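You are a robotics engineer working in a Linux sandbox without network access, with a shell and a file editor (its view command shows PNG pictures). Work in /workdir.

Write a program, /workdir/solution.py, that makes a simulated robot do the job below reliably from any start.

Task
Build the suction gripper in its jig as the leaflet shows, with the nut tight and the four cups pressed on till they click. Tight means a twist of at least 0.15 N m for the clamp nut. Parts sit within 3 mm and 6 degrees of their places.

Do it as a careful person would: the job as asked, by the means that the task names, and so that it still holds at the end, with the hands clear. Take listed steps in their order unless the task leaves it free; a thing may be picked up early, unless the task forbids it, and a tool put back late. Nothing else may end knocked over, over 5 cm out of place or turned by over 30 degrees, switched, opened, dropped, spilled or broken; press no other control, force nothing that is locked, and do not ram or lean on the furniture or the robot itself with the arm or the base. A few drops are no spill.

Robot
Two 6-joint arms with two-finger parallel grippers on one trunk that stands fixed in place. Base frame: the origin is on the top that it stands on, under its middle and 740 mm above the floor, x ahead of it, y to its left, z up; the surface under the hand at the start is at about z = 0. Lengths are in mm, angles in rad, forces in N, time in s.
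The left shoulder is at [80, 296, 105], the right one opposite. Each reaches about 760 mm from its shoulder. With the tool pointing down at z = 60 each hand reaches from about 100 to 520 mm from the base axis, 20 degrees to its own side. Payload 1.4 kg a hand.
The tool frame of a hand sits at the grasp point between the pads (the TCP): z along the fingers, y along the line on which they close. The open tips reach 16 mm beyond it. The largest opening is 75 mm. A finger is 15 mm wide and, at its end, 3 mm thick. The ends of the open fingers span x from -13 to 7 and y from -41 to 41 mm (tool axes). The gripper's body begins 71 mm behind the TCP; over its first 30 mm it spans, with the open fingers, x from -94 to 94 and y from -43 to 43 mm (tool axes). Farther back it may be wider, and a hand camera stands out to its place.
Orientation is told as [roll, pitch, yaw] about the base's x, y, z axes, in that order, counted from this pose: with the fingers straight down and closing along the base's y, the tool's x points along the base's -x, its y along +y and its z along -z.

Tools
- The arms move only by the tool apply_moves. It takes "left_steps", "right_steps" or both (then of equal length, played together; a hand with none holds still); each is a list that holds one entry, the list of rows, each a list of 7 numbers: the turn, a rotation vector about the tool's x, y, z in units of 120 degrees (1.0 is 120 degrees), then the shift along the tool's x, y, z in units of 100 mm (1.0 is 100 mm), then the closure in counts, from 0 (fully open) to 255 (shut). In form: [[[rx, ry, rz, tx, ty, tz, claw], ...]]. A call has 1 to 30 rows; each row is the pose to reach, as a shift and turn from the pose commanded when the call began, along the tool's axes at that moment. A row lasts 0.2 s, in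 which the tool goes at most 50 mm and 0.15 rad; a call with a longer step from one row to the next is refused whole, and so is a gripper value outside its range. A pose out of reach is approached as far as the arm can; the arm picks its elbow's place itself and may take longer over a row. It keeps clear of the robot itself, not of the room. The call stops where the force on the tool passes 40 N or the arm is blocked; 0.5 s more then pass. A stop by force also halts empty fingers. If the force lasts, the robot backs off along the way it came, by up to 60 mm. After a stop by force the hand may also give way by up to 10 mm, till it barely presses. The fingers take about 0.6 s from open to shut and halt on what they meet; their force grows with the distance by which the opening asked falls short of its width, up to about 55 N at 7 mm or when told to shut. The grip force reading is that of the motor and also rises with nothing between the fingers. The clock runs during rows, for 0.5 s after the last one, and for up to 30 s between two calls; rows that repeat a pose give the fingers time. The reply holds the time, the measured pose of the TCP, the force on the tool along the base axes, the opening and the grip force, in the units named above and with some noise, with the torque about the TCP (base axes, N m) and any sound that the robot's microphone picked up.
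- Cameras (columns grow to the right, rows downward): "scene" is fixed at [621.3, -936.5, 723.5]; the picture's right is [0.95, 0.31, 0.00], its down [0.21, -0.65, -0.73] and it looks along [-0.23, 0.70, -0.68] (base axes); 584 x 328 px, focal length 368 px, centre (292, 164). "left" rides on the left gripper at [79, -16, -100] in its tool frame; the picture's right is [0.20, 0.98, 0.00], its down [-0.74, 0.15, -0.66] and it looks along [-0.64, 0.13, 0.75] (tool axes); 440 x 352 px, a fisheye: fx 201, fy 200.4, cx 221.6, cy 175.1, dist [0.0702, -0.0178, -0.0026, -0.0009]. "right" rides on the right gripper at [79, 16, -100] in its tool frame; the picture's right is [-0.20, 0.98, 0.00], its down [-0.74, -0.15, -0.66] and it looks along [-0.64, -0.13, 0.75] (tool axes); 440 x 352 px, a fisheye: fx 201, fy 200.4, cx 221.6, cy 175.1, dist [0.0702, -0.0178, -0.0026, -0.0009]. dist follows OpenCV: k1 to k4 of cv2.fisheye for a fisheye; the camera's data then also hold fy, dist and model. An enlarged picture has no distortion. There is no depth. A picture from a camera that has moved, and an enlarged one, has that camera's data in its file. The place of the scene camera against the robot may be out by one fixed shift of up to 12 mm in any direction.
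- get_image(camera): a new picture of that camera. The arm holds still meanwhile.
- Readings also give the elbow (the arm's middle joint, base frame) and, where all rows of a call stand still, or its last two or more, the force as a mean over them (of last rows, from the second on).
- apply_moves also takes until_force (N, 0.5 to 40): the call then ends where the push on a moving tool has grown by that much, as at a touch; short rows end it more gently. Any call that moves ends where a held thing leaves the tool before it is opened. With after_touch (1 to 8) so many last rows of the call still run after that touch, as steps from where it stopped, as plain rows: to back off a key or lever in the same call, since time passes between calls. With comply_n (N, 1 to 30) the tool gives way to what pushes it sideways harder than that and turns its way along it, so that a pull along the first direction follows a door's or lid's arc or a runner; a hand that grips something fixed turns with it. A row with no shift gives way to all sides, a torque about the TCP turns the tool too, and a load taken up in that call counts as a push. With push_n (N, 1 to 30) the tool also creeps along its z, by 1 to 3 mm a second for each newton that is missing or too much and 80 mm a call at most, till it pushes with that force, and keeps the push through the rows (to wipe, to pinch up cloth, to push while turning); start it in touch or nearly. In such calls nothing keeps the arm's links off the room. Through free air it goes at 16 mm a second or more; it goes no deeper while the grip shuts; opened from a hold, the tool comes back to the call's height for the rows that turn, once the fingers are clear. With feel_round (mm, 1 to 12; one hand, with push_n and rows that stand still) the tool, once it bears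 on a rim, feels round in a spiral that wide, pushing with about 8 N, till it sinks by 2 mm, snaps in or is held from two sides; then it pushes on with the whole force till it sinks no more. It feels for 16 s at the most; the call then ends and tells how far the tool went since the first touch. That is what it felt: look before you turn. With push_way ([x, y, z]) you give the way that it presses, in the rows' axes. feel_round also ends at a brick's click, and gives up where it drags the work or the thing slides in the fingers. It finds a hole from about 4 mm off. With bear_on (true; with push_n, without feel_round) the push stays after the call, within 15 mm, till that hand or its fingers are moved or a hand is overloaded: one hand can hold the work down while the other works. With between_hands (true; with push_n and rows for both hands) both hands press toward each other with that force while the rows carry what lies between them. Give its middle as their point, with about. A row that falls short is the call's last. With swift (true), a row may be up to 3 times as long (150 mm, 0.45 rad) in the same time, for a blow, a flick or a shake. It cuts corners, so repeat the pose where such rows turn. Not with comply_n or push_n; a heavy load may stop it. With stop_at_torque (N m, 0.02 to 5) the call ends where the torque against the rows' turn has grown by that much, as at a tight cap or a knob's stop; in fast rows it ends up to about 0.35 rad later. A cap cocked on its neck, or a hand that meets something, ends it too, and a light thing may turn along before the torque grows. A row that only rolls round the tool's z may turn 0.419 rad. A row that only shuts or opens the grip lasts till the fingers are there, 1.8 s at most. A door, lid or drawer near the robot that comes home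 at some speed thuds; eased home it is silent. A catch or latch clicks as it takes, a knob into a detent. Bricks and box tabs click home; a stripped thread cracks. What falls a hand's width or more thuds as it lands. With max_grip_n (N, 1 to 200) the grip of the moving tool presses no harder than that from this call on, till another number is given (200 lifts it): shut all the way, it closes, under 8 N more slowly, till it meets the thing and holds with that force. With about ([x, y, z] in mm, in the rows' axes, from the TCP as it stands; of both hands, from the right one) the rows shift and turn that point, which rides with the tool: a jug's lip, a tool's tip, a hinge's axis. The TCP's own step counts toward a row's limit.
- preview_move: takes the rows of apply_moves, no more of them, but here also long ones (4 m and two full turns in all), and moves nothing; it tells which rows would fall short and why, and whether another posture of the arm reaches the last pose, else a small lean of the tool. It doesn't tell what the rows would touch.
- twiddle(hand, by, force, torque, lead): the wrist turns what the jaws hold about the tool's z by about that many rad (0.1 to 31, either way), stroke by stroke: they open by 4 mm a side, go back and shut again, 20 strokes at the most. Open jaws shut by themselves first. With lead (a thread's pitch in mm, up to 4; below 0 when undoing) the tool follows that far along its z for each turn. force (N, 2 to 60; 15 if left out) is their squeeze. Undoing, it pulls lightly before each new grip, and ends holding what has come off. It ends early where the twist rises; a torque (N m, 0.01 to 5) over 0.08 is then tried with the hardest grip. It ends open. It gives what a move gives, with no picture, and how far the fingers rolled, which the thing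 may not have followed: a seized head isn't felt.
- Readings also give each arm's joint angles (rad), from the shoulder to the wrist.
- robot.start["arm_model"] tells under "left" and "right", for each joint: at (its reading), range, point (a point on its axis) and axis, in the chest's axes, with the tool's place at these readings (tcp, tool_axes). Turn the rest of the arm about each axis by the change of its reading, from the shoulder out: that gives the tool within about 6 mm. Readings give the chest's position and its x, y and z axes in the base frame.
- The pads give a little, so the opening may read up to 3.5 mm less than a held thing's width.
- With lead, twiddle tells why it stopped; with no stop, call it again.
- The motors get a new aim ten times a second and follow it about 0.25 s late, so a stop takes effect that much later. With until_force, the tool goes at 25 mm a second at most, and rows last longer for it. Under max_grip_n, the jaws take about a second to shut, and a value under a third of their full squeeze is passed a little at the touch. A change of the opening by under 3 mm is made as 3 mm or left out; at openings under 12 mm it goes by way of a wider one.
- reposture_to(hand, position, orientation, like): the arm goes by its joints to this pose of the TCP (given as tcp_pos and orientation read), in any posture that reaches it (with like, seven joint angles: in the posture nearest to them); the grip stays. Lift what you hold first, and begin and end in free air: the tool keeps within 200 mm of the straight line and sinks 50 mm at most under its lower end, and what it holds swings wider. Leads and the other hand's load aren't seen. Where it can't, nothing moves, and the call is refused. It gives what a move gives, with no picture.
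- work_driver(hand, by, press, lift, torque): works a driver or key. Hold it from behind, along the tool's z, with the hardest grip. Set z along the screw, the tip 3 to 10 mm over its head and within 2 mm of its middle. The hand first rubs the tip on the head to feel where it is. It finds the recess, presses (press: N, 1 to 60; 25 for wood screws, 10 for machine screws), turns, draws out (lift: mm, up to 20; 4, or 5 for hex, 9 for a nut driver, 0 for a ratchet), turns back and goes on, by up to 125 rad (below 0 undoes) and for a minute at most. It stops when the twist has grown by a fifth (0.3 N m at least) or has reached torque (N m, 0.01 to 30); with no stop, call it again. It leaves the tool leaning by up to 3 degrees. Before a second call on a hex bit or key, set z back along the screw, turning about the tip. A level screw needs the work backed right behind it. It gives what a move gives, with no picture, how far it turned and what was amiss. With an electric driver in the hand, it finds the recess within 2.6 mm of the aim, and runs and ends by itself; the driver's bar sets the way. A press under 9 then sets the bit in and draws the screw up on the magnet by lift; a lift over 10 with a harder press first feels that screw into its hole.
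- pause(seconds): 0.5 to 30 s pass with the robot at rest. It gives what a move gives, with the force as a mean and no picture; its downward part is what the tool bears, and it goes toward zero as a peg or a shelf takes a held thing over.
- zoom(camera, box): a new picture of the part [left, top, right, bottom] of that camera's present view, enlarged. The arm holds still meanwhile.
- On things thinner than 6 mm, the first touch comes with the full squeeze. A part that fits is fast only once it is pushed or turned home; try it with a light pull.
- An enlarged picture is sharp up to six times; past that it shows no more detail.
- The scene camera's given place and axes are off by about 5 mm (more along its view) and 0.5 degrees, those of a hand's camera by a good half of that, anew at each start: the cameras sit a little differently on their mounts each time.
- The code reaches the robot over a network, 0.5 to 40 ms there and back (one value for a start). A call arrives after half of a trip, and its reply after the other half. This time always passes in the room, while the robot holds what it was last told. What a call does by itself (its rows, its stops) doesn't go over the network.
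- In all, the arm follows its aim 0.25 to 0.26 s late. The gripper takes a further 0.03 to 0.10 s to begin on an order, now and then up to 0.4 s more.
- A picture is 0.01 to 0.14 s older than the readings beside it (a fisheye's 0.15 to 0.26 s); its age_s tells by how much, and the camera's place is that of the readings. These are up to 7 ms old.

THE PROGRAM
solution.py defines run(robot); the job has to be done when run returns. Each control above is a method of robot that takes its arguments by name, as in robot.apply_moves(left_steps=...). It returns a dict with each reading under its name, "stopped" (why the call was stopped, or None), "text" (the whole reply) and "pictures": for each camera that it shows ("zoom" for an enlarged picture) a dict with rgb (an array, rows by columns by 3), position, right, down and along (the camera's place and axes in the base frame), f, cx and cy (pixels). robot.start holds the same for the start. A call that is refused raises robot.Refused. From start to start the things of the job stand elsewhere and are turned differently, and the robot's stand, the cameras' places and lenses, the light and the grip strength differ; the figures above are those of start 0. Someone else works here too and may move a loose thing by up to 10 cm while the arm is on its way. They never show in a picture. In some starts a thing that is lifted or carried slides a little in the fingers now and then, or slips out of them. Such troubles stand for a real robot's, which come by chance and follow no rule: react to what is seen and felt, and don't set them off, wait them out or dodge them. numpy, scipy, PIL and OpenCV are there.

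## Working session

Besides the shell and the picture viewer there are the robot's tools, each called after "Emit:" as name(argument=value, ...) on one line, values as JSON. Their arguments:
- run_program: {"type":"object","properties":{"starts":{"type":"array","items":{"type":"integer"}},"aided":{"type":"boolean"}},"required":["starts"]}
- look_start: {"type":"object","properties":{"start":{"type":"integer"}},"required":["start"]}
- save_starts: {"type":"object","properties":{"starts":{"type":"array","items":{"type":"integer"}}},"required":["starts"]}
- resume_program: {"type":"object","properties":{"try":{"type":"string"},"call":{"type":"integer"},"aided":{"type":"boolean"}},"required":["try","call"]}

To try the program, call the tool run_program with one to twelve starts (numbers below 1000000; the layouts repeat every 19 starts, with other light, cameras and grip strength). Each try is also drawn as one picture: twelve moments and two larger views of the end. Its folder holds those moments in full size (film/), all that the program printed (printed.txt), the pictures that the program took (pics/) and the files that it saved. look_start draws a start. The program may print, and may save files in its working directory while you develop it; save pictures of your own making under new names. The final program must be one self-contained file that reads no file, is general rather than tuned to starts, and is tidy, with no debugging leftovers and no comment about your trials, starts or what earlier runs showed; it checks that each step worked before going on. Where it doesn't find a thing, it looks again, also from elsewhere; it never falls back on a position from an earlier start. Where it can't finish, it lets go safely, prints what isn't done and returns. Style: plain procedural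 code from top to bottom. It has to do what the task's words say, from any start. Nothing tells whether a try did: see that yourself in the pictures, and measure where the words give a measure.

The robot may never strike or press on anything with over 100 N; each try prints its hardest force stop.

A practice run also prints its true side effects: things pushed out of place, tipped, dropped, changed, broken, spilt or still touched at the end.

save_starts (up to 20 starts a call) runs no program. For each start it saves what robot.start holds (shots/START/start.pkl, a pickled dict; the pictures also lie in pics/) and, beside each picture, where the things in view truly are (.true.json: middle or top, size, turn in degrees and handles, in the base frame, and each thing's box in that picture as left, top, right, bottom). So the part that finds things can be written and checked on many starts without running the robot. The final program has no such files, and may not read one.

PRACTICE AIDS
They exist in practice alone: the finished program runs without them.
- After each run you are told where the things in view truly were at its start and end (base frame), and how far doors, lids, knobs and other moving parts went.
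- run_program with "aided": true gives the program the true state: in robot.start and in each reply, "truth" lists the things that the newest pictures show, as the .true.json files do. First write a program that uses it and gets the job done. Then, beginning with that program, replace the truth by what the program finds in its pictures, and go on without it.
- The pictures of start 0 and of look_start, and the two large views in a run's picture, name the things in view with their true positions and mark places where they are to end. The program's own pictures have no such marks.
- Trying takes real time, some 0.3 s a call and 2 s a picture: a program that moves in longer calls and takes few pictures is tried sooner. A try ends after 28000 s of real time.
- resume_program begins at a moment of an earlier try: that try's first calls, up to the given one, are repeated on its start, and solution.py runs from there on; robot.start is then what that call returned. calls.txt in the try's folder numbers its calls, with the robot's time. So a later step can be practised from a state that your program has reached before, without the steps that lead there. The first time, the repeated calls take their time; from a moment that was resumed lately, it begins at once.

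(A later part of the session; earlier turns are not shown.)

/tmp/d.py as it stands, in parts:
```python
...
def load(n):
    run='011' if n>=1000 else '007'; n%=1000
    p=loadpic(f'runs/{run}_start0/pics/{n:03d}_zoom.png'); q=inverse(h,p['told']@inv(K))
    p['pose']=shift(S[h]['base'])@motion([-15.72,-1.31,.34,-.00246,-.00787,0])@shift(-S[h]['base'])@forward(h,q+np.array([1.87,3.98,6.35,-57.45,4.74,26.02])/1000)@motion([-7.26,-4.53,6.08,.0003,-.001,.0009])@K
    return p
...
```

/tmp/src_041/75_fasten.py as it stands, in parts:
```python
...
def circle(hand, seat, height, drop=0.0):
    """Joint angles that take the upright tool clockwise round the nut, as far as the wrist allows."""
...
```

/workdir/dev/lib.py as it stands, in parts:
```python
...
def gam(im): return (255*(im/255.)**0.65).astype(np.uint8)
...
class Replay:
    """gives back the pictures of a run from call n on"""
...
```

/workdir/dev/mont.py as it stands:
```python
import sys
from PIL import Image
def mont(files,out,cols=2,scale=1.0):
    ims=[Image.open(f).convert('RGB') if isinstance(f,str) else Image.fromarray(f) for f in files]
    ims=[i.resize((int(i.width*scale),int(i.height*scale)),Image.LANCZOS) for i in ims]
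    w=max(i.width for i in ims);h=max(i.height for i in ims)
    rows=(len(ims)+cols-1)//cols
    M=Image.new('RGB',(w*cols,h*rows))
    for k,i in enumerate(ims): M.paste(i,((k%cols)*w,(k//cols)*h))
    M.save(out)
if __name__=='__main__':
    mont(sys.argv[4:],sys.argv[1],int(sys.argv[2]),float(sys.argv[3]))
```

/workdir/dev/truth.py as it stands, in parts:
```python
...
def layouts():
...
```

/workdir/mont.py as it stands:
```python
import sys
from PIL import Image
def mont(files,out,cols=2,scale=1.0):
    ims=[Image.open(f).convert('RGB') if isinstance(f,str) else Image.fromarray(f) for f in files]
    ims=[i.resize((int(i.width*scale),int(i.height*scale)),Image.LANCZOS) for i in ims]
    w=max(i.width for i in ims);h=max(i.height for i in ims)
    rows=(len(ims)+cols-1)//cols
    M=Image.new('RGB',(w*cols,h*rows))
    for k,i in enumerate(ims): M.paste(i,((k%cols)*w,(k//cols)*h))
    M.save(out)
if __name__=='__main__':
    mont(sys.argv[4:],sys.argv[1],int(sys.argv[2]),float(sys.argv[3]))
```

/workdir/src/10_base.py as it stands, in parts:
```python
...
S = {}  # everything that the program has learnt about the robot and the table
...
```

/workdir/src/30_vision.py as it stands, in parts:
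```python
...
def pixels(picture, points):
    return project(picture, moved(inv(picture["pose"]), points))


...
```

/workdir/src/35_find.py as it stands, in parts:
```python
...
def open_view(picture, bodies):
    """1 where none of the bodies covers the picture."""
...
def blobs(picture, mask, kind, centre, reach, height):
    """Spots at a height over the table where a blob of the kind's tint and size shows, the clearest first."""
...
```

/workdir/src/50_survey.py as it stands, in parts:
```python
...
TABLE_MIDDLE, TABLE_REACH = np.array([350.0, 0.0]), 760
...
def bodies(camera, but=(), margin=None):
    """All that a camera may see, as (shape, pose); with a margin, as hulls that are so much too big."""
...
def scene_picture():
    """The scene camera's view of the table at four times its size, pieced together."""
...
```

View /workdir/runs/043_start214/pics/023_scene.png

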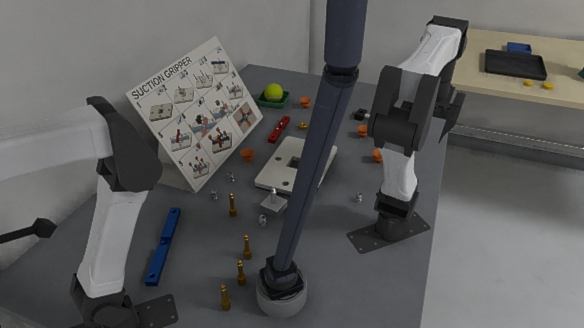

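```bash
cd /workdir && sed -n 1,200p dev/lib.py | head -120; grep -n "leaflet" runs/043_start21[5-9]/log.txt runs/043_start22*/log.txt | cut -c1-170
```

```text
import glob,pickle,json,sys,os,time
for _f in sorted(glob.glob('/workdir/src/*.py')): exec(compile(open(_f).read(),_f,'exec'))
def log(*a): print(*a)
def show(*a): pass
def data(*a): pass
def milli(T): return vector(T) * [1, 1, 1, 1000, 1000, 1000]
from PIL import Image
sys.path.insert(0,'/workdir/dev')
from mont import mont
np.set_printoptions(precision=2,suppress=True,linewidth=200)
for _h,_y in (('left',300),('right',-300)): S.setdefault(_h,{})['base']=np.array([60,_y,105.])
def loadpic(f):
    p=json.load(open(f[:-4]+'.json')); p['rgb']=np.array(Image.open(f).convert('RGB')); return prepared(p)
def gam(im): return (255*(im/255.)**0.65).astype(np.uint8)
def overlay(p,bodies,others=(),k=2):
    im=cv2.resize(gam(p['rgb']),None,fx=k,fy=k,interpolation=cv2.INTER_CUBIC)
    for i,(sh,T) in enumerate(bodies):
        pts,n,ch=outline(p,sh,T,list(others)+[b for j,b in enumerate(bodies) if j!=i],2000,True)
        if not len(pts): continue
        uv=pixels(p,moved(T,pts)); off,st=matches(p,uv,n,None,2.5)
        for u,o,s in zip(uv,off,st):
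            cv2.circle(im,tuple((((u+.5)*k-.5)*16).round().astype(int)),20,(0,255,0) if abs(o)<1.2 and s>1.8 else (255,0,255),-1,cv2.LINE_AA,4)
    return im
def readT(r,h):
    T=np.eye(4); T[:3,:3]=Rotation.from_euler('xyz',r[h+'_orientation']).as_matrix()
    return shift(r[h+'_tcp_pos'])@T@DOWN
def cost(views,reach=3):
    tot=0;n=0
    for p,sh,T,others in views:
        pts,nr,ch=outline(p,sh,T,others,2000)
        if not len(pts): continue
        off,st=matches(p,pixels(p,moved(T,pts)),nr,ch,reach)
        tot+=np.sum(np.where(st>1.5,1-np.exp(-(off/(reach/2.5))**2),1)); n+=len(pts)
    return tot/n
def descend(f,x,steps,rounds=6,shrink=.6):
    x=np.array(x,float); steps=np.array(steps,float)*np.ones(len(x)); best=f(x)
    for r in range(rounds):
        for i in range(len(x)):
            if not steps[i]: continue
            for s in (1,-1):
                moved_=False
                while True:
                    y=x.copy(); y[i]+=s*steps[i]; c=f(y)
                    if c<best: best,x,moved_=c,y,True
                    else: break
                if moved_: break
        steps*=shrink
    return x,best
def rawpic(f):
    p=json.load(open(f[:-4]+'.json')); p['rgb']=np.array(Image.open(f).convert('RGB')); return p
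class Replay:
    """gives back the pictures of a run from call n on"""
    def __init__(m,run,n): m.files=[f for f in sorted(glob.glob(f'/workdir/runs/{run}/pics/*.png')) if int(os.path.basename(f).split('_')[0])>=n]
    def get_image(m,camera): return dict(pictures={camera:rawpic(m.files.pop(0))})
    def zoom(m,**k): return dict(pictures=dict(zoom=rawpic(m.files.pop(0))))
def state(run,n=None):
    f=sorted(glob.glob(f'/workdir/runs/{run}/state_*.pkl'))[-1] if n is None else f'/workdir/runs/{run}/state_{n:04d}.pkl'
    S.clear(); S.update(pickle.load(open(f,'rb')))
def moment(run,call,hand=None):
    """S as it was when that call's picture was taken, and the picture"""
    n,light=pickle.load(open(f'/workdir/runs/{run}/meta_{call:04d}.pkl','rb')); S.clear(); S.update(light)
    f=[f for f in sorted(glob.glob(f'/workdir/runs/{run}/pics/*.png'),key=lambda f:int(os.path.basename(f).split('_')[0])) if not os.path.basename(f).startswith('000')][n-1]
    p=prepared(rawpic(f)); hand=hand or S['working']
    if hand!='scene': p['pose']=tool_at(hand)@S[hand]['lens']
    return p
def records(run,kind=None):
    f=open(f'/workdir/runs/{run}/data.pkl','rb'); R=[]
    try:
        while True: R.append(pickle.load(f))
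    except EOFError: return [r for r in R if kind in (None,r[1])]
from scipy.spatial import cKDTree
def pts_of(sh): E=np.vstack([s['edges'] for s in sh]); return E[:,:3]-E[:,12:]*[0,0,1]
def fit_dims(make,x0,sd,views,reaches=(6,5,4,3,3,2.5)):
    """views: [picture, T, hiding, spread]; refines T in place, returns params"""
    x=np.array(x0,float); sd=np.ones(len(x))*sd; x0=x.copy()
    for reach in reaches:
        sh=make(*x); E=pts_of(sh); tree=cKDTree(E)
        dE=[]
        for i in range(len(x)):
            y=x.copy(); y[i]+=1e-5; dE.append((pts_of(make(*y))-E)/1e-5)
        H=np.diag(1/sd**2); g=(x-x0)/sd**2; tot=[]
        for v in views:
            p,T,hid,spread=v
            T=v[1]=fit_pose([p],sh,T,spread,hid,(),finish=(reach,))[0]
            pts,n,_=outline(p,sh,T,hid,faint=True); uv=pixels(p,moved(T,pts)); off,st=matches(p,uv,n,None,reach); idx=tree.query(pts)[1]
            Jx=np.array([np.sum((pixels(p,moved(T,pts+0.01*d[idx]))-uv)*n,1)/0.01 for d in dE])
            Jp=np.array([np.sum((pixels(p,moved(T@motion(e),pts))-uv)*n,1)/e.sum() for e in np.diag([.01]*3+[1e-4]*3)])
            w=np.clip((st-1)/3,0,1)/(1+(off/(0.35*reach))**2)**2
            A=np.linalg.inv((Jp*w)@Jp.T+np.diag(1/np.square(spread))); B=(Jx*w)@Jp.T
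            H+=(Jx*w)@Jx.T-B@A@B.T; g+=(Jx*w)@-off-B@A@((Jp*w)@-off); tot.append(((abs(off)<1.2)&(st>1.8)).mean())
        x=x-np.linalg.solve(H,g)
    print('dims',x.round(2).tolist(),'+-',np.sqrt(np.diag(np.linalg.inv(H))).round(2).tolist(),'share',np.round(tot,2))
    return x
def loose_view(run,call):
    p=moment(run,call); hand=S['working']; axis=rays_through(p,np.array(p['size'])/2.)
    th=min(things(state='loose'),key=lambda t:-unit(middle_of(t)-p['pose'][:3,3])@axis); kind=th['kind']
    hiding=bodies(hand,but=[th])
    T=on_table(settle_on_table(p,kind,slide(p,open_view(p,hiding),kind,th['pose'],15)[1],hiding,3,1)[0]); px=scale_at(p,T[:3,3])
    T=fit_pose([p],KINDS[kind]['shape'],T,[4,4,4,.004,.004,.05],hiding,(1.5*px,),shift(moved(T,KINDS[kind]['middle'])),finish=np.geomspace(1.2*px,2.5,4))[0]
    return kind,[p,T,hiding,[3,3,3,.002,.002,.02]]
def held_view(run,call):
    p=moment(run,call); hand=S['working']; arm=S[hand]; tool=tool_at(hand); kind=arm['load']['kind']; hiding=bodies(hand,but=[arm['load']])
    T=fit_pose([p],KINDS[kind]['shape'],tool@arm['grip'],[5,1,5,.015,.04,.02],hiding,(),tool@shift(PAD),finish=(12,8,5,3,2.5))[0]
    return kind,[p,T,hiding,[3,3,3,.02,.02,.02]]
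def calls(run,pat): return [int(l.split('#')[1].split()[0]) for l in open(f'/workdir/runs/{run}/log.txt') if re.search(pat,l)]
def sheet(ims,cols=3,size=440):
    ims=[cv2.resize(i,(size,size),interpolation=cv2.INTER_AREA) for i in ims]; ims+=[ims[0]*0]*(-len(ims)%cols)
    cv2.imwrite('/tmp/m.png',np.vstack([np.hstack(ims[i:i+cols]) for i in range(0,len(ims),cols)])[...,::-1])
runs/043_start215/log.txt:4:  30   12 #14 leaflet 1.1161556235540693 [1.12 1.12 1.12 1.12 1.11 0.9  0.8  0.57 0.51 0.49 0.49 0.48 0.37 0.36 0.35]
runs/043_start215/log.txt:5:  30   12 #14 add leaflet [556.99 141.3    0.  ] -43.45674640800266
runs/043_start215/log.txt:90: 187  133 #76    leaflet 1.0 36 [-0.01  6.83  0.11 -0.17  0.53 -2.04]
runs/043_start215/log.txt:123: 243  189 #104    leaflet 1.0 86 [ 1.48  0.36  0.08 -0.15  0.93 -3.18]
runs/043_start215/log.txt:184: 323  280 #157    leaflet 0.96 53 [-2.31  1.02 -0.08  0.07  0.07  0.5 ]
runs/043_start215/log.txt:209: 355  318 #180    leaflet 0.81 60 [ 3.21 -5.86  0.09  0.2   0.51 -1.78]
runs/043_start215/log.txt:237: 392  361 #206    leaflet 1.0 41 [-3.01 -4.21  0.01 -0.02 -0.04  2.86]
runs/043_start215/log.txt:270: 436  412 #236    leaflet 1.0 36 [ 2.28  8.08  0.16 -0.24 -0.16  1.07]
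runs/043_start215/log.txt:385: 861  796 #405    leaflet 1.0 62 [-0.   -1.72 -0.04  0.06  0.96 -2.65]
runs/043_start215/log.txt:447: 933  872 #455    leaflet 1.0 56 [ 0.24 -2.52 -0.03  0.05  0.66 -2.88]
runs/043_start215/log.txt:479: 964  907 #480    leaflet 0.87 39 [ 0.58  1.91  0.03 -0.04  0.4  -1.66]
runs/043_start215/log.txt:540:1040  993 #536    leaflet 0.87 55 [-2.58 -0.41  0.    0.07 -1.05  2.69]
runs/043_start216/log.txt:7:  67   35 #38 leaflet 1.053638751654662 [1.05 1.02 1.02 1.02 1.02 1.02 1.02 1.02 1.01 0.61 0.6  0.38 0.36 0.36 0.35 0.33 0.32 0.32 0.32 0.32 0
runs/043_start216/log.txt:8:  67   35 #38 add leaflet [567.62  51.16   0.  ] -47.47543297403733
runs/043_start216/log.txt:167: 322  304 #165    leaflet 1.0 50 [-0.18  7.56  0.16 -0.24  0.58 -1.6 ]
runs/043_start216/log.txt:244: 418  419 #234    leaflet 0.8 41 [-0.   -5.37 -0.05  0.07  0.31 -2.27]
runs/043_start216/log.txt:402: 912  880 #444    leaflet 1.0 42 [-0.    1.9   0.04 -0.06 -0.14  0.4 ]
runs/043_start216/log.txt:542:1129 1112 #584    leaflet 1.0 37 [ 0.01 -3.63 -0.03  0.05 -0.48  3.52]
runs/043_start217/log.txt:7:  66   27 #44 leaflet 0.9973486990955239 [1.   1.   0.67 0.65 0.64 0.64 0.63 0.48 0.47 0.45 0.44 0.41 0.35 0.33 0.33 0.31 0.26 0.25 0.25 0.25 
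runs/043_start217/log.txt:8:  66   27 #44 add leaflet [536.22 131.01   0.  ] -48.566050322855084
runs/043_start217/log.txt:114: 226  178 #114    leaflet 0.71 40 [ 0.05 -5.88 -0.11  0.17  0.22 -0.72]
runs/043_start217/log.txt:166: 301  264 #157    leaflet 0.97 32 [ 1.26 -5.24 -0.07  0.11  0.2  -0.66]
runs/043_start217/log.txt:189: 333  306 #182    leaflet 0.97 35 [ 0.88  6.23  0.19 -0.28  0.38 -1.1 ]
runs/043_start217/log.txt:213: 360  336 #202    leaflet 0.97 66 [ 3.59 -1.85 -0.2   0.15  0.37 -1.42]
runs/043_start217/log.txt:266: 431  422 #252    leaflet 0.74 43 [ 2.42 -6.59 -0.04  0.07  0.53 -3.28]
runs/043_start217/log.txt:311: 505  503 #301    leaflet 1.0 39 [-1.8   4.35  0.13 -0.2   0.39 -1.27]
runs/043_start217/log.txt:410: 905  858 #449    leaflet 0.99 68 [ 1.37  1.61  0.01 -0.02  0.55 -1.61]
runs/043_start217/log.txt:437: 932  890 #471    leaflet 0.98 48 [ 1.41 -0.07 -0.02  0.02  0.12 -0.26]
runs/043_start217/log.txt:489: 999  964 #517    leaflet 1.0 57 [ 3.71 -2.86  0.06 -0.03 -0.55  2.68]
runs/043_start217/log.txt:569:1110 1082 #597    leaflet 0.92 46 [ 1.73 -1.11  0.03 -0.06 -0.13  0.28]
runs/043_start217/log.txt:611:1189 1174 #650    leaflet 0.89 47 [-0.35  0.24  0.01 -0.01  0.33 -1.91]
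runs/043_start218/log.txt:4:  41   11 #17 leaflet 0.7856538589571563 [0.79 0.72 0.72 0.72 0.72 0.72 0.72 0.72 0.72 0.68 0.55 0.47 0.46 0.46 0.44 0.4  0.38 0.37 0.37 0.37 
runs/043_start218/log.txt:5:  41   11 #17 add leaflet [622.22 131.17   0.  ] -46.804352847410826
runs/043_start218/log.txt:451:1029  999 #499    leaflet 0.76 73 [-0.01 -9.06 -0.17  0.26  0.54 -1.76]
runs/043_start218/log.txt:539:1154 1129 #582    leaflet 0.71 36 [ 0.21  9.17  0.11 -0.17 -0.39  2.02]
runs/043_start220/log.txt:4:  36   13 #20 leaflet 1.2769331668330506 [1.28 1.28 1.28 1.28 1.28 1.28 1.28 1.28 1.28 1.28 0.45 0.43 0.41 0.4  0.4 ]
runs/043_start220/log.txt:5:  36   13 #20 add leaflet [584.28  71.56   0.  ] -47.290826427452046
runs/043_start220/log.txt:154: 317  261 #150    leaflet 1.0 51 [ 0.85  1.79  0.02 -0.05  0.52 -1.75]
runs/043_start220/log.txt:181: 350  302 #173    leaflet 1.0 65 [ 2.72 -0.25  0.03 -0.06  0.34 -0.  ]
runs/043_start220/log.txt:207: 385  341 #197    leaflet 0.9 53 [-0.24  0.24 -0.01 -0.04  0.29 -1.13]
runs/043_start220/log.txt:233: 415  380 #220    leaflet 1.0 32 [ 0.   -2.99 -0.02  0.03 -0.49  4.62]
runs/043_start220/log.txt:280: 489  467 #270    leaflet 1.0 45 [-4.12  3.64  0.07 -0.08 -0.67  1.28]
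runs/043_start220/log.txt:299: 520  504 #292    leaflet 1.0 46 [ 0.81 -3.13 -0.03  0.05  0.62 -2.51]
runs/043_start220/log.txt:348: 618  600 #336    leaflet 1.0 46 [ 1.18  4.52  0.07 -0.15 -0.49  2.57]
runs/043_start221/log.txt:4:  38   12 #19 leaflet 0.7064813777624843 [0.71 0.7  0.62 0.61 0.55 0.53 0.52 0.45 0.45 0.42 0.41 0.41 0.38 0.37 0.37 0.35 0.34 0.33 0.32 0.31 
runs/043_start221/log.txt:5:  38   12 #19 add leaflet [599.84 100.23   0.  ] -37.43014596336435
runs/043_start222/log.txt:4:  19   11 #19 leaflet 1.09800122111616 [1.1  0.78 0.78 0.69 0.68 0.59 0.58 0.49 0.49 0.48 0.47 0.44 0.43 0.31 0.29]
runs/043_start222/log.txt:5:  19   11 #19 add leaflet [598.43  19.41   0.  ] -45.26457696100398
runs/043_start222/log.txt:97: 217  156 #88    leaflet 0.94 78 [ 0.67 -1.62 -0.19  0.06  0.86 -4.14]
runs/043_start222/log.txt:130: 270  206 #116    leaflet 0.93 57 [-0.34  1.19 -0.   -0.1   0.46 -1.96]
runs/043_start222/log.txt:187: 352  298 #169    leaflet 1.0 42 [ 1.59 -2.1  -0.04  0.05  0.07 -0.37]
runs/043_start222/log.txt:269: 460  429 #249    leaflet 1.0 44 [ 2.34  2.77  0.05 -0.08 -0.53  2.49]
runs/043_start222/log.txt:394: 937  843 #426    leaflet 0.92 44 [-1.52  1.09  0.02 -0.03 -0.01 -0.42]
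runs/043_start222/log.txt:420: 970  876 #449    leaflet 0.87 66 [ 1.42 -4.19 -0.08  0.05  0.68 -2.7 ]
runs/043_start222/log.txt:452:1009  920 #477    leaflet 0.9 71 [ 1.09 -0.29 -0.    0.01  0.25 -0.82]
runs/043_start222/log.txt:479:1050  962 #503    leaflet 1.0 47 [ 1.91 -0.06  0.07 -0.09 -0.46  2.08]
runs/043_start223/log.txt:4:  37   12 #19 leaflet 1.142076408200794 [1.14 1.02 1.02 1.02 1.02 0.74 0.73 0.59 0.51 0.48 0.44 0.44 0.43 0.43 0.39 0.31 0.28 0.27 0.26 0.13 0
runs/043_start223/log.txt:5:  37   12 #19 add leaflet [645.13  16.3    0.  ] -44.697856454923716
runs/043_start223/log.txt:119: 254  183 #105    leaflet 1.0 35 [-0.   -1.34 -0.02  0.03  0.23 -0.89]
runs/043_start223/log.txt:149: 308  238 #135    leaflet 0.98 48 [ 2.64 -1.86  0.02  0.    0.25  0.18]
runs/043_start223/log.txt:179: 349  283 #161    leaflet 0.84 64 [-1.51 -1.19  0.03 -0.06  0.44 -3.83]
runs/043_start223/log.txt:406: 929  842 #435    leaflet 1.0 68 [-0.01  6.1   0.12 -0.18 -0.52  1.67]
runs/043_start223/log.txt:495:1047  972 #515    leaflet 0.83 59 [-0.94 -5.23 -0.04  0.03  0.42 -2.19]
runs/043_start223/log.txt:526:1105 1033 #551    leaflet 1.0 33 [ 0.79  5.1   0.1  -0.19 -0.34  1.26]
runs/043_start224/log.txt:4:  38   13 #18 leaflet 0.8045118207662878 [0.8  0.8  0.8  0.79 0.79 0.79 0.77 0.68 0.67 0.66 0.48 0.41 0.41 0.39 0.39 0.38 0.37 0.37 0.36 0.36 
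runs/043_start224/log.txt:5:  38   13 #18 add leaflet [620.11 193.29   0.  ] -88.59480780653215
runs/043_start224/log.txt:589:1311 1320 #671    leaflet 0.93 56 [ 0.    6.46  0.18 -0.28  0.15 -0.34]
runs/043_start225/log.txt:4:  31   12 #19 leaflet 1.4683219298310237 [1.47 1.47 1.47 1.47 1.47 1.47 1.47 1.47 1.47 1.47 0.69 0.67 0.63 0.56 0.55]
runs/043_start225/log.txt:5:  31   12 #19 add leaflet [669.54  36.52   0.  ] -47.52488850316311
runs/043_start225/log.txt:90: 224  150 #85    leaflet 0.94 83 [-1.28  3.69  0.01 -0.15  0.29 -0.23]
runs/043_start225/log.txt:120: 268  198 #114    leaflet 0.97 72 [ 0.01  3.45  0.09 -0.14  0.5  -1.13]
runs/043_start225/log.txt:154: 326  264 #149    leaflet 0.95 39 [-0.   -1.5  -0.02  0.03  0.43 -1.93]
runs/043_start225/log.txt:185: 367  310 #177    leaflet 0.8 74 [ 3.47 -2.38 -0.12  0.07  1.03 -4.85]
runs/043_start225/log.txt:214: 407  360 #207    leaflet 0.97 72 [ 2.3   2.22  0.06 -0.25 -0.03  0.62]
runs/043_start225/log.txt:275: 508  480 #270    leaflet 1.0 34 [-3.94 -0.53  0.06 -0.08 -0.28 -0.89]
runs/043_start225/log.txt:281: 519  487 #274    leaflet 0.94 81 [-2.99 -1.42 -0.01  0.25 -0.95  2.19]
runs/043_start225/log.txt:295: 548  520 #296    leaflet 0.9 55 [ 1.61 -0.97  0.06 -0.06  0.29 -2.13]
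runs/043_start225/log.txt:353: 652  624 #353    leaflet 0.94 31 [-0.41  3.36  0.03 -0.05 -0.01  0.12]
runs/043_start225/log.txt:363: 675  644 #361    leaflet 0.92 48 [-0.    1.3   0.02 -0.03 -1.05  4.09]
runs/043_start225/log.txt:434:1023  962 #489    leaflet 0.93 89 [-1.27 -2.12 -0.03  0.06  0.63 -2.28]
runs/043_start225/log.txt:462:1057 1002 #515    leaflet 0.97 35 [-0.   -0.21 -0.    0.01  0.25 -0.97]
runs/043_start225/log.txt:620:1340 1273 #674    leaflet 1.0 44 [ 2.92  6.17  0.16 -0.25 -0.63  2.43]
runs/043_start225/log.txt:630:1350 1283 #682    leaflet 1.0 51 [ 2.35 -2.07 -0.03  0.04 -0.26  1.3 ]
```

```bash
cd /workdir && cat src/35_find.py; grep -n "leaflet" -B1 -A6 src/25_kinds.py | head -80
```

```text
# ----------------------------------------------------------- finding things

HUES = {"red": (-14, 11, 0.5), "orange": (13, 33, 0.5), "brass": (35, 58, 0.42), "green": (61, 170, 0.3), "blue": (195, 230, 0.5)}
ENOUGH = {"light": 0.25, "dark": 0.35, "busy": 0.25}  # how much a thing has to stand out; 0.5 for a colour


def tint_of(rgb, tint):
    """How much each pixel has of a colour, of lightness or of darkness."""
    hue, saturation, value = cv2.split(cv2.cvtColor(rgb.astype(np.float32), cv2.COLOR_RGB2HSV))
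    if tint in HUES:
        low, high, least = HUES[tint]
        off = np.abs(wrap(hue - (low + high) / 2, 360)) - (high - low) / 2
        return np.clip(0.5 - off / 4, 0, 1) * np.clip((saturation - least) * 8 + 0.5, 0, 1) * (value > 12)
    return np.log(value + 4) * (-1 if tint == "dark" else 1)


def tint_map(picture, tint, px_per_mm):
    """A picture's map of one tint; "busy" is fine detail, such as print or a spring's wire."""
    blur = 2 ** np.clip(np.round(np.log2(0.6 * px_per_mm) * 2) / 2, -0.5, 2) if tint == "busy" else 0.7
    if (tint, blur) not in picture["tints"]:
        if tint == "busy":
            light = np.log(picture["planes"][..., 0] + 4)
            detail = np.abs(cv2.GaussianBlur(light, (0, 0), blur) - cv2.GaussianBlur(light, (0, 0), 2.5 * blur))
            values = np.clip(cv2.GaussianBlur(detail, (0, 0), 1.5 * blur) / 0.05, 0, 1)
        else:
            values = tint_of(cv2.GaussianBlur(picture["balanced"], (0, 0), blur), tint)
        picture["tints"][tint, blur] = values.astype(np.float32)
    return picture["tints"][tint, blur]


def open_view(picture, bodies):
    """1 where none of the bodies covers the picture."""
    mask = np.ones(picture["size"][::-1], np.uint8)
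    for shape, T in bodies:
        for part in shape:
            corners = moved(inv(picture["pose"]) @ T, part["corners"])
            ahead, behind = corners[corners[:, 2] > 10], corners[corners[:, 2] <= 10]
            a, b = np.repeat(ahead, len(behind), 0), np.tile(behind, (len(ahead), 1))
            corners = np.vstack([ahead, a + (b - a) * (10 - a[:, 2:]) / (b[:, 2:] - a[:, 2:])])
            if len(corners):
                cv2.fillConvexPoly(mask, cv2.convexHull(np.clip(project(picture, corners), -3e4, 3e4).astype(np.int32)), 0)
    return cv2.copyMakeBorder(mask[1:-1, 1:-1], 1, 1, 1, 1, cv2.BORDER_CONSTANT).astype(np.float32)


def shrunk(mask, rim):
    return cv2.erode(mask, np.ones((2 * int(rim) + 1,) * 2, np.uint8))


def rays_through(picture, uv):
    local = np.concatenate([(uv + 0.5 - [picture["cx"], picture["cy"]]) / picture["f"], np.ones_like(uv[..., :1])], -1)
    return unit(local @ picture["pose"][:3, :3].T)


def at_height(picture, uv, z):
    eye, ray = picture["pose"][:3, 3], rays_through(picture, uv)
    return eye + ray * (z - eye[2]) / ray[..., 2:]


def scale_at(picture, point):
    return picture["f"] / max(moved(inv(picture["pose"]), point)[2], 20)


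def blobs(picture, mask, kind, centre, reach, height):
    """Spots at a height over the table where a blob of the kind's tint and size shows, the clearest first."""
    size, tint = KINDS[kind]["size"], KINDS[kind]["tint"]
    step = np.clip(size / 5, 2.5, 6)
    line = np.arange(-reach - 2 * size, reach + 2 * size, step)
    grid = np.stack([*np.meshgrid(centre[0] + line, centre[1] + line), np.full((len(line),) * 2, height)], -1)
    uv = pixels(picture, grid)
    seen = sampled(mask, uv)
    values = sampled(tint_map(picture, tint, scale_at(picture, [*centre[:2], 0])), uv) * seen
    (inner, cover), (outer, wide) = [[cv2.GaussianBlur(m, (0, 0), k * size / step) for m in (values, seen)] for k in (0.45, 1.4)]
    merit = np.where((cover > 0.3) & (norm(grid[..., :2] - centre[:2]) < reach), inner / (cover + 1e-6) - outer / (wide + 1e-6), 0)
    peaks = (merit == ndimage.maximum_filter(merit, int(1.5 * size / step) | 1)) & (merit > 0.03)
    return grid[peaks][np.argsort(-merit[peaks])]


def slide(picture, mask, kind, T, reach):
    """Slides a thing's silhouette over its map; returns how well it stands out at best, and the pose there."""
    shape, tint = KINDS[kind]["shape"], KINDS[kind]["tint"]
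    middle = moved(T, KINDS[kind]["middle"])
    scale = scale_at(picture, middle)
    corners = pixels(picture, moved(T, np.vstack([part["corners"] for part in shape])))
    low, high = corners.min(0), corners.max(0)
    cell = (high - low).max() / 36
    rim, spare = 4, int(np.clip(reach * scale / cell, 2, 40))
    uv = np.stack(np.meshgrid(*[np.arange(a - (rim + spare) * cell, b + (rim + spare) * cell, cell) for a, b in zip(low, high)]), -1)
    rays = rays_through(picture, uv[spare:-spare, spare:-spare])
    depth, colour = cast(picture["pose"][:3, 3], rays.reshape(-1, 3), [(shape, T)])
    body = (depth < 1e8).reshape(rays.shape[:2]).astype(np.uint8)
    around = cv2.dilate(body, np.ones((2 * rim - 1,) * 2, np.uint8)) - body
    if tint != "busy":
        shown = tint_of(colour.reshape(rays.shape), tint)
        body = body * (shown > shown[0, 0] + 0.3)
    seen = shrunk(sampled(mask, uv), 2.5 * scale / cell * (tint == "busy"))
    values = sampled(tint_map(picture, tint, scale), uv) * seen
    (inner, cover), (outer, wide) = [[cv2.matchTemplate(m, np.float32(w / max(w.sum(), 1)), cv2.TM_CCORR) for m in (values, seen)]
                                     for w in (body, around)]
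    merit = np.where((cover > 0.45) & (wide > 0.3), (inner / (cover + 1e-6) - outer / (wide + 1e-6)) * np.minimum(cover + 0.3, 1), -1)
    row, column = np.unravel_index(merit.argmax(), merit.shape)
    there = at_height(picture, pixels(picture, middle) + (np.array([column, row]) - spare) * cell, middle[2])
    return merit.max(), shift(there - middle) @ T


def find(picture, kind, centre, reach, hiding, rests=(np.eye(4),), most=1, sureness=2.0):
    """The things of a kind within reach of a spot, as (how well it fits, how well it stands out, pose), the surest first.

    hiding are the bodies that may cover them; sureness is how well the table's height is known (mm).
    """
    about, mask, found = KINDS[kind], open_view(picture, hiding), []
    height = np.mean([moved(rest, about["middle"])[2] for rest in rests])
    for blob in blobs(picture, mask, kind, np.asarray(centre, float), reach, height)[:3 * most + 3]:
        trials = []
        for rest in rests:
            folds = 1 if is_lying(rest) else about["folds"]
            poses = turn(2, np.arange(0, 2 * np.pi / folds - 0.01, np.pi / 12) if folds else [0]) @ rest
            tried = [slide(picture, mask, kind, shift(*(blob - moved(T, about["middle"]))[:2]) @ T, 0.8 * about["size"] + 2 + 10 * is_lying(rest))
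                     for T in poses]
            trials += sorted(tried, key=lambda trial: -trial[0])[:2]
        least, fits = max(ENOUGH.get(about["tint"], 0.5), 0.85 * max(standing for standing, _ in trials)), []
        for standing, T in trials:
            if standing > least:
                T, share = settle_on_table(picture, kind, T, hiding, 0.08 * about["size"] + 2, sureness)
                fits.append((share, standing, T))
        if fits:
            share, standing, T = max(fits, key=lambda fit: fit[0])
            if all(norm(T[:2, 3] - other[:2, 3]) > about["size"] for _, _, other in found):
                found.append((share, standing, T))
    return sorted(found, key=lambda f: -f[0])


def ridges_of(image, blur):
    return np.tanh(cv2.GaussianBlur(image, (0, 0), blur) - cv2.GaussianBlur(image, (0, 0), 3 * blur))


def fit_coil(picture, T, hiding):
    """Moves a spring over the table until its wire lies on the bright ridges of a picture; returns its pose and how well it fits."""
    px = scale_at(picture, T[:3, 3])
    ridges = ridges_of(np.log(picture["planes"][..., 0] + 4) / 0.08, max(0.5 * px, 0.5)) * shrunk(open_view(picture, hiding), 2.5 * px)
    for swing, swings, twist, twists, spare in ((1.45, 15, 2.7, 7, 24), (0.12, 3, 0.6, 3, 8), (0.05, 3, 0.25, 3, 3)):
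        middle, trials = moved(T, KINDS["spring"]["middle"]), []
        centre, line = pixels(picture, middle), np.arange(-40 - spare, 41 + spare) * px / 2
        window = sampled(ridges, centre + np.stack(np.meshgrid(line, line), -1))
        power = np.sqrt(cv2.matchTemplate(window ** 2, np.ones((81, 81), np.float32), cv2.TM_CCORR) + 20)
        for yaw, spin in itertools.product(np.linspace(-swing, swing, swings) if is_lying(T) else [0], np.linspace(-twist, twist, twists)):
            P, wire = shift(middle) @ turn(2, yaw) @ shift(-middle) @ T @ turn(2, spin), np.zeros((81, 81), np.uint8)
            course = 40 + (pixels(picture, moved(P, COIL) + [0, 0, 0.3]) - centre) * 2 / px
            cv2.polylines(wire, [np.int32(16 * course)], False, 255, 2, cv2.LINE_AA, 4)
            model = ridges_of(np.float32(wire) / 38, max(1, 1 / px))
            _, merit, _, place = cv2.minMaxLoc(cv2.matchTemplate(window, model / norm(model.ravel()), cv2.TM_CCORR) / power)
            trials.append((merit, shift(at_height(picture, centre + (np.array(place) - spare) * px / 2, middle[2]) - middle) @ P))
        merit, T = max(trials, key=lambda trial: trial[0])
    return T, 1.75 * merit


def settle_on_table(picture, kind, T, hiding, reach, sureness, thorough=False):
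    """Fits a thing that rests on a level surface and lies within reach (mm) of T; returns its pose and how well it fits."""
    if kind == "spring":
        return fit_coil(picture, T, hiding)
    lean = 0.03 if is_lying(T) else sureness / 800
    spread = [2 * reach, 2 * reach, sureness, lean, lean, 0.3 if KINDS[kind]["folds"] or is_lying(T) else 1e-4]
    starts = [T, T @ turn(2, np.pi)] if kind == "ejector" else [T]  # its dark body alone doesn't tell which way round it is
    best = T, 0.0
    for x, y in ((0, 0), (1, 0), (-1, 0), (0, 1), (0, -1)):
        for P in shift(x * reach, y * reach) @ np.array(starts):
            fit = fit_pose([picture], KINDS[kind]["shape"], P, spread, hiding, narrowing(picture, kind, P, reach),
                           shift(moved(P, KINDS[kind]["middle"])))
            best = max(best, fit[:2], key=lambda fit: fit[1])
        if best[1] > 0.75 or not thorough:
            break
    return best
37-FLOOR = 10.5  # height of the bottom of the jig's holes
38:SHEET = shift(0, -96, 0) @ turn(0, 1.082)  # the leaflet's face on its stand
39-COIL = np.array([[7 * np.cos(2 * np.pi * t), 7 * np.sin(2 * np.pi * t), 1 + 5.5 * np.clip(t, 0, 4)] for t in np.arange(-0.5, 5, 0.05)])
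40-MAST = shift(0, 0, 85) @ turn(1, -0.3)
41-
42-# tint: the map in which a kind stands out; middle: a point well inside it; size: its radius seen from above;
43-# folds: how often it fits onto itself in one turn (0 for a round thing); rough: how blurred its outline is (mm);
44-# falls: the leans (degrees) at which it may come to rest if it falls over.
--
50-        + [s for x, y in SEATS for s in bore(9.4, 23, WHITE, x, y, sunk=0.9)]),
51:    "leaflet": dict(
52-        tint="busy", middle=(0, -26, 131), size=220, folds=1, hulls=[hull(-210, 210, 0, 300, -120, 0, frame=SHEET)],
53-        shape=block(-210, 210, 0, 297, -1, 0, WHITE, frame=SHEET, step=8)),
54-    "wall": dict(hulls=[hull(-2000, 2000, 0, 900, -800, 1500)], shape=[]),
55-    "tray": dict(
56-        tint="green", middle=(0, 0, 20), size=60, folds=4, rough=1.6, hulls=[hull(-52, 52, -52, 52, 0, 26, 14), drum(36, 0, 72)],
57-        shape=block(-47.7, 47.7, -47.7, 47.7, 0, 23, GREEN, 8, step=4, sharp=False)
```

```bash
cd /workdir && cat dev/debug.py | head -70; ls shots | tr '\n' ' '; cat dev/scenes.py | head -40; cat dev/truth.py | head -30
```

```text
np.set_printoptions(precision=2, suppress=True, linewidth=250)
import time, pickle
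T0 = time.time()
def log(*a):
    with open("log.txt", "a") as f:
        print("%4.0f %4.0f #%d" % (time.time() - T0, S.get("t", 0), S.get("calls", 0)), *a, file=f)
def show(name, p, drawn, others=()):
    im = (255 * (np.clip(p["rgb"], 0, 255) / 255.) ** 0.65).astype(np.uint8)
    for i, (sh, T) in enumerate(drawn):
        pts, n, ch = outline(p, sh, T, list(others) + [b for j, b in enumerate(drawn) if j != i], 400, True)
        if not len(pts): continue
        uv = pixels(p, moved(T, pts)); off, st = matches(p, uv, n, None, 2.5)
        for u, o, s in zip(uv, off, st):
            cv2.circle(im, tuple((u * 16).round().astype(int)), 13, (0, 255, 0) if abs(o) < 1.2 and s > 1.8 else (255, 0, 255), -1, cv2.LINE_AA, 4)
    cv2.putText(im, "#%d %s" % (S.get("calls", 0), name), (4, 14), 0, .5, (255, 255, 0))
    cv2.imwrite("v%04d_%s.jpg" % (S.get("calls", 0), name.replace(" ", "_")), im[..., ::-1])
def data(*a):
    with open("data.pkl", "ab") as f: pickle.dump((S.get("calls", 0),) + a, f)
def milli(T): return vector(T) * [1, 1, 1, 1000, 1000, 1000]
def resume(robot, file):
    S.update(pickle.load(open(file, "rb"))); S["robot"] = Counted(robot)
def checkpoint(name):
    bare = lambda p: {k: v for k, v in p.items() if k not in ("rgb", "balanced", "planes", "tints")}
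    keep = {k: (dict(v, fisheye=bare(v["fisheye"])) if k in HANDS else bare(v) if k == "scene" else v) for k, v in S.items() if k != "robot"}
    pickle.dump(keep, open("state_%04d.pkl" % S.get("calls", 0), "wb"))
    log("checkpoint", name)
class Counted:
    def __init__(self, robot): self.robot = robot; self.start = robot.start; self.Refused = robot.Refused
    def __getattr__(self, name):
        def call(**k):
            r = getattr(self.robot, name)(**k)
            S["calls"] = S.get("calls", 0) + 1
            if r.get("truth"): S["truth"] = r["truth"]
            if name in ("zoom", "get_image"):
                self.n = self.__dict__.get("n", 0) + 1
                light = {k: ({a: (b if a != "sightings" else [{c: d for c, d in s.items() if c != "picture"} for s in b]) for a, b in v.items() if a != "fisheye"} if k in HANDS else v) for k, v in S.items() if k not in ("robot", "scene", "heard", "overview")}
                pickle.dump((self.n, light), open("meta_%04d.pkl" % S["calls"], "wb"))
            return r
        return call
class Stop(Exception): pass
0 1 100 101 102 103 104 106 107 108 109 11 110 111 112 113 114 115 116 117 118 12 13 14 15 16 17 18 19 2 20 21 25 29 3 34 35 38 4 45 5 7 8 9 exec(open('/workdir/dev/truth.py').read())
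LAY=layouts()
NAME={'square hub':'hub','cup stem':'stem','long arm':'long arm','short arm':'short arm','vacuum ejector':'ejector','clamp nut':'nut','coil spring':'spring','suction cup':'cup','assembly jig':'jig','leaflet':'leaflet','tennis ball':'tray'}
def truthT(t): return upright(*t['centre'][:2],np.radians(t['yaw']))@shift(-4.5 if 'ejector' in t['name'] else 0,0,0)
def scene(s):
    d=pickle.load(open(f'/workdir/runs/012_start{s}/scene.pkl','rb'))
    big=d['big']['rgb'].astype(np.float32); full=d['full']['rgb'].astype(np.float32); H,W=full.shape[:2]
    for j in range(4):
        for i in range(4):
            t=big[j*H:(j+1)*H,i*W:(i+1)*W]; t*=full[j*H//4:(j+1)*H//4,i*W//4:(i+1)*W//4].mean((0,1))/t.mean((0,1))
    return prepared(dict(d['big'],rgb=np.clip(big,0,255).astype(np.uint8))),d['q']
import glob,json,collections,numpy as np
def layouts():
    L=collections.defaultdict(list)
    for f in glob.glob('/workdir/shots/*/pics/*.true.json'):
        s=int(f.split('/')[3])%19
        d=json.load(open(f))
        for t in (d if isinstance(d,list) else d['things']):
            if not any(u['name']==t['name'] and np.hypot(*(np.array(u['centre'])-t['centre'])[:2])<8 for u in L[s]): L[s].append(t)
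    return L
```

```bash
cd /workdir && cat src/30_vision.py
```

```text
# ------------------------------------------------------------------ vision

def prepared(picture, pose=None):
    """Adds the camera's pose and the picture as lightness and two white-balanced colour planes."""
    told = shift(picture["position"])
    told[:3, :3] = Rotation.from_matrix(np.c_[picture["right"], picture["down"], picture["along"]]).as_matrix()
    rgb = picture["rgb"].astype(np.float32)
    sample = rgb[::4, ::4].reshape(-1, 3)
    sample = sample[(np.ptp(sample, axis=1) < 0.3 * sample.max(1)) & (sample.min(1) > 25) & (sample.max(1) < 250)]
    if len(sample) > 200:
        rgb /= np.median(sample / sample.mean(1, keepdims=True), axis=0).astype(np.float32)
    return dict(picture, told=told, pose=told if pose is None else pose, balanced=rgb, planes=planes_of(rgb),
                size=rgb.shape[1::-1], tints={})


def planes_of(rgb):
    return rgb @ np.array([[0.3, 1, 0.5], [0.55, -1, 0.5], [0.15, 0, -1]], np.float32)


def project(picture, points):
    """Pixels of points given in the camera's own axes."""
    x, y, z = np.moveaxis(np.asarray(points, float), -1, 0)
    if picture.get("model") == "fisheye":
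        r = np.hypot(x, y) + 1e-9
        t = np.minimum(np.arctan2(r, z), 1.4)
        scale = t * np.polyval([*picture["dist"][::-1], 1], t * t) / r
    else:
        scale = 1 / np.maximum(z, 1e-3)
    return np.stack([picture["f"] * scale * x + picture["cx"] - 0.5,
                     picture.get("fy", picture["f"]) * scale * y + picture["cy"] - 0.5], -1)


def pixels(picture, points):
    return project(picture, moved(inv(picture["pose"]), points))


def inside(picture, uv, border=2.0):
    return np.all((uv >= border) & (uv <= np.array(picture["size"]) - 1 - border), axis=-1)


def sampled(image, uv):
    flat = np.ascontiguousarray(uv, np.float32).reshape(-1, uv.shape[-2], 2)
    values = cv2.remap(image, flat, None, cv2.INTER_LINEAR, borderMode=cv2.BORDER_REPLICATE)
    return values.reshape(uv.shape[:-1] + image.shape[2:])


def cast(eye, rays, bodies):
    """Distance to, and shaded colour of, what each ray meets among (shape, pose) bodies."""
    depth, colour = np.full(len(rays), 1e9), np.tile(np.array(TABLE, float), (len(rays), 1))
    for shape, T in bodies:
        origin, local = moved(inv(T), eye), rays @ T[:3, :3]
        for part in shape:
            towards = part["middle"] - origin
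            near = np.flatnonzero((local @ towards) ** 2 > towards @ towards - part["radius"] ** 2)
            if not len(near):
                continue
            slope = local[near] @ part["normals"].T
            t = (part["offsets"] - part["normals"] @ origin) / np.where(np.abs(slope) < 1e-9, 1e-9, slope)
            entries = np.where(slope < -1e-9, t, -1e9)
            enter, leave = entries.max(1), np.where(slope >= -1e-9, t, 1e9).min(1)
            hit = (enter < leave) & (enter > 0) & (enter < depth[near])
            up = part["normals"][entries.argmax(1)[hit]] @ T[2, :3]
            depth[near[hit]] = enter[hit]
            colour[near[hit]] = part["colour"] * (0.62 + 0.38 * np.maximum(up, -0.5))[:, None]
    return depth, colour


def outline(picture, shape, T, others, most=500, faint=False):
    """Visible edge points of a shape: own coordinates, normals in the picture, and the change of colour across.

    With faint, it includes the stretches of the silhouette that have much the colour of what lies behind.
    """
    eye = picture["pose"][:3, 3]
    edges = np.vstack([np.c_[part["edges"], np.full(len(part["edges"]), part["sharp"])] for part in shape])
    sight = moved(inv(T), eye) - edges[:, :3]
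    front = np.c_[np.sum(sight * edges[:, 6:9], 1), np.sum(sight * edges[:, 9:12], 1)] > 0
    crease = front.all(1) & (np.sum(edges[:, 6:9] * edges[:, 9:12], 1) < 0.6)
    edges = edges[(front[:, 0] != front[:, 1]) | crease]
    edges = edges[inside(picture, pixels(picture, moved(T, edges[:, :3])), 4)]
    edges = edges[np.linspace(0, len(edges) - 1, min(len(edges), 2 * most)).astype(int)]
    points, along = moved(T, edges[:, :3]), edges[:, 3:6] @ T[:3, :3].T
    reach = norm(points - eye)
    across = unit(np.cross(along, points - eye))
    uv = pixels(picture, points)
    tangent = unit(pixels(picture, points + 0.1 * along) - uv)
    normal = np.c_[-tangent[:, 1], tangent[:, 0]]
    px_per_mm = np.sum((pixels(picture, points + 0.1 * across) - uv) * normal, 1) / 0.1
    aside = across / np.where(np.abs(px_per_mm) < 1e-3, 1e-3, px_per_mm)[:, None]
    rays = unit(points - eye + np.array([-2.5, -0.3, 0.3, 2.5])[:, None, None] * aside)
    depth, colour = cast(eye, rays.reshape(-1, 3), [(shape, T), *others])
    depth, colour = depth.reshape(4, -1), planes_of(colour.reshape(4, -1, 3))
    change = colour[2] - colour[1]
    clean = np.maximum(norm(colour[0] - colour[1]), norm(colour[3] - colour[2])) < 0.45 * np.maximum(norm(change), 12)
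    marked = np.where(np.ptp(depth[1:3], axis=0) > 4, faint | (norm(change) > 12), edges[:, 13] * norm(change) > 12)
    keep = clean & marked & (depth[1:3].max(0) > reach - 0.3 - norm(aside))
    return edges[keep, :3] - edges[keep, 12:13] * [0, 0, 1], normal[keep], change[keep]


def responses(picture, uv, normal, change, reach):
    """How strongly the picture shows the expected change at each half pixel along the normals.

    With no change given, any counts, lightness most: that is exact on shiny things, whose rims lose their colour.
    """
    steps = np.arange(-reach - 2, reach + 2.1, 0.5)
    line = uv[:, None] + steps[:, None] * normal[:, None]
    tangent = np.c_[-normal[:, 1], normal[:, 0]][:, None]
    profile = sum(sampled(picture["planes"], line + k * tangent) for k in (-1.2, 0, 1.2)) / 3
    slope = ndimage.gaussian_filter1d(profile, 1.8, axis=1, order=1) * 2
    if change is None:
        response = norm(slope * [1, 0.35, 0.35])
    else:
        coloured = norm(change[:, 1:]) > 25
        response = np.einsum("nsc,nc->ns", slope, unit(change * np.where(coloured[:, None], [0.05, 1, 1], [1, 0, 0])))
        response[~coloured] -= 0.5 * norm(slope[~coloured][..., 1:])
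    response[~inside(picture, line, 1)] = 0
    return steps[4:-4], response[:, 4:-4]


def matches(picture, uv, normal, change, reach):
    """Offset along each normal to the likeliest edge, and its strength."""
    steps, response = responses(picture, uv, normal, change, reach)
    peak = (response[:, 1:-1] > response[:, :-2]) & (response[:, 1:-1] >= response[:, 2:])
    merit = np.where(peak, np.minimum(response[:, 1:-1], 25) * np.exp(-(steps[1:-1] / reach) ** 2), 0)
    best, rows = merit.argmax(1) + 1, np.arange(len(uv))
    a, b, c = response[rows, best - 1], response[rows, best], response[rows, best + 1]
    return steps[best] + 0.25 * np.clip((a - c) / np.minimum(a - 2 * b + c, -1e-6), -1, 1), np.where(merit.max(1) > 0, b, 0)


def fit_pose(pictures, shape, T0, spread, others=(), reaches=(8, 4, 2.5), frame=None, start=np.zeros(6), most=500, finish=()):
    """Moves a shape until its edges lie on those in the pictures.

    spread says how far it may be from T0, in mm and rad along the axes of frame (its own, if none is given).
    Returns the pose, the share of its edges that were found, their number, and the pose's covariance.
    """
    frame = T0 if frame is None else frame
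    x, rest = np.array(start, float), inv(frame) @ T0
    prior, nudges = np.diag(1 / np.square(spread)), np.diag([0.01] * 3 + [1e-4] * 3)
    share, count, stiffness = 0.0, 0, prior
    for stage, reach in enumerate([*reaches, *finish]):
        T, found = frame @ motion(x) @ rest, []
        for picture in pictures:
            points, normal, change = outline(picture, shape, T, others, most, stage >= len(reaches))
            if len(points):
                uv = pixels(picture, moved(T, points))
                offset, strength = matches(picture, uv, normal, change if stage < len(reaches) else None, reach)
                found.append((picture, points, normal, np.sum(uv * normal, 1) + offset, strength))
        if not found:
            return T, 0.0, 0, inv(prior)
        strength = np.concatenate([f[4] for f in found])
        trust = np.clip((strength - 1) / 3, 0, 1)

        def misses(v):
            P = frame @ motion(v) @ rest
            return np.concatenate([np.sum(pixels(f[0], moved(P, f[1])) * f[2], 1) - f[3] for f in found])

        for scale in np.geomspace(0.6 * reach, max(0.15 * reach, 0.5), 4):
            miss = misses(x)
            J = np.array([(misses(x + nudge) - miss) / nudge.sum() for nudge in nudges])
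            weight = trust / (1 + (miss / scale) ** 2) ** 2 / (2 * scale) ** 2
            stiffness = (J * weight) @ J.T + prior
            x = x - np.linalg.solve(stiffness, (J * weight) @ miss + prior @ x)
        good = (np.abs(misses(x)) < 0.48 * reach) & (strength > 1.8)
        share, count = good.mean(), int(good.sum())
    return frame @ motion(x) @ rest, share, count, inv(stiffness)


def narrowing(picture, kind, T, reach):
    """How far to seek a thing's edges (pixels) in each round of a fit, beginning with reach (mm)."""
    scale = scale_at(picture, moved(T, KINDS[kind]["middle"]))
    last = max(2.5, KINDS[kind].get("rough", 0.55) * scale)
    first = max(1.2 * last, reach * scale)
    return np.geomspace(first, last, 3 + int(np.log2(first / last)))
```

```bash
cd /workdir && cat > dev/t_leaf.py <<'EOF'
exec(open('/workdir/dev/lib.py').read())
exec(open('/workdir/dev/truth.py').read())
LAY=layouts()
def pics(run): return [f for f in sorted(glob.glob(f'/workdir/runs/{run}/pics/*.png'),key=lambda f:int(os.path.basename(f).split('_')[0])) if not os.path.basename(f).startswith('000')]
def overview_of(run,which=0):
    fs=pics(run); ids=[i for i,f in enumerate(fs) if f.endswith('scene.png')]
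    if which>=len(ids): return None
    i=ids[which]; j=ids[which+1] if which+1<len(ids) else len(fs)
    metas=sorted(glob.glob(f'/workdir/runs/{run}/meta_*.pkl'))
    n,light=pickle.load(open(metas[i],'rb')); S.clear(); S.update(light); S['handled']=False
    r=Replay(run,0); r.files=fs[i:]; S['robot']=r
    return scene_picture()
def true_leaflet(run):
    s=int(run.split('start')[1])%19
    return [t for t in LAY[s] if 'leaflet' in t['name']], [t for t in LAY[s] if 'jig' in t['name']]
if __name__=='__main__':
    run=sys.argv[1]
    print(true_leaflet(run)[0][0]); print(true_leaflet(run)[1][0]['centre'],true_leaflet(run)[1][0]['yaw'])
    ims=[]
    for w in (0,1):
        p=overview_of(run,w)
        hiding=bodies('scene',margin=8); mask=open_view(p,hiding)
        bl=blobs(p,mask,'leaflet',TABLE_MIDDLE,TABLE_REACH,131); print(bl[:5])
        im=gam(p['rgb'].astype(np.uint8)); im[mask==0]//=2
        for b in bl[:4]: cv2.circle(im,tuple(pixels(p,b).astype(int)),12,(255,0,0),3)
        ims.append(cv2.resize(im,None,fx=.4,fy=.4,interpolation=cv2.INTER_AREA))
    cv2.imwrite('/tmp/m.png',np.vstack(ims)[...,::-1])
EOF
python3 dev/t_leaf.py 043_start214; python3 - <<'EOF'
exec(open('/workdir/dev/truth.py').read())
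L=layouts()
for s in sorted(L):
    lf=[t for t in L[s] if 'leaflet' in t['name']]; j=[t for t in L[s] if 'jig' in t['name']]
    if lf and j:
        a=np.radians(j[0]['yaw']); d=np.array(lf[0]['centre'][:2])-j[0]['centre'][:2]
        print(s,np.round(j[0]['centre'][:2]),j[0]['yaw'],np.round(lf[0]['centre'][:2]),lf[0]['yaw'],np.round([d@[np.cos(a),np.sin(a)],d@[-np.sin(a),np.cos(a)]]))
EOF
```

```text
1 [329. -95.] -45.0 [521. 179.] -47.0 [-58. 330.]Traceback (most recent call last):
  File "/workdir/dev/t_leaf.py", line 18, in <module>
    print(true_leaflet(run)[0][0]); print(true_leaflet(run)[1][0]['centre'],true_leaflet(run)[1][0]['yaw'])
          ~~~~~~~~~~~~~~~~~~~~^^^
IndexError: list index out of range
```

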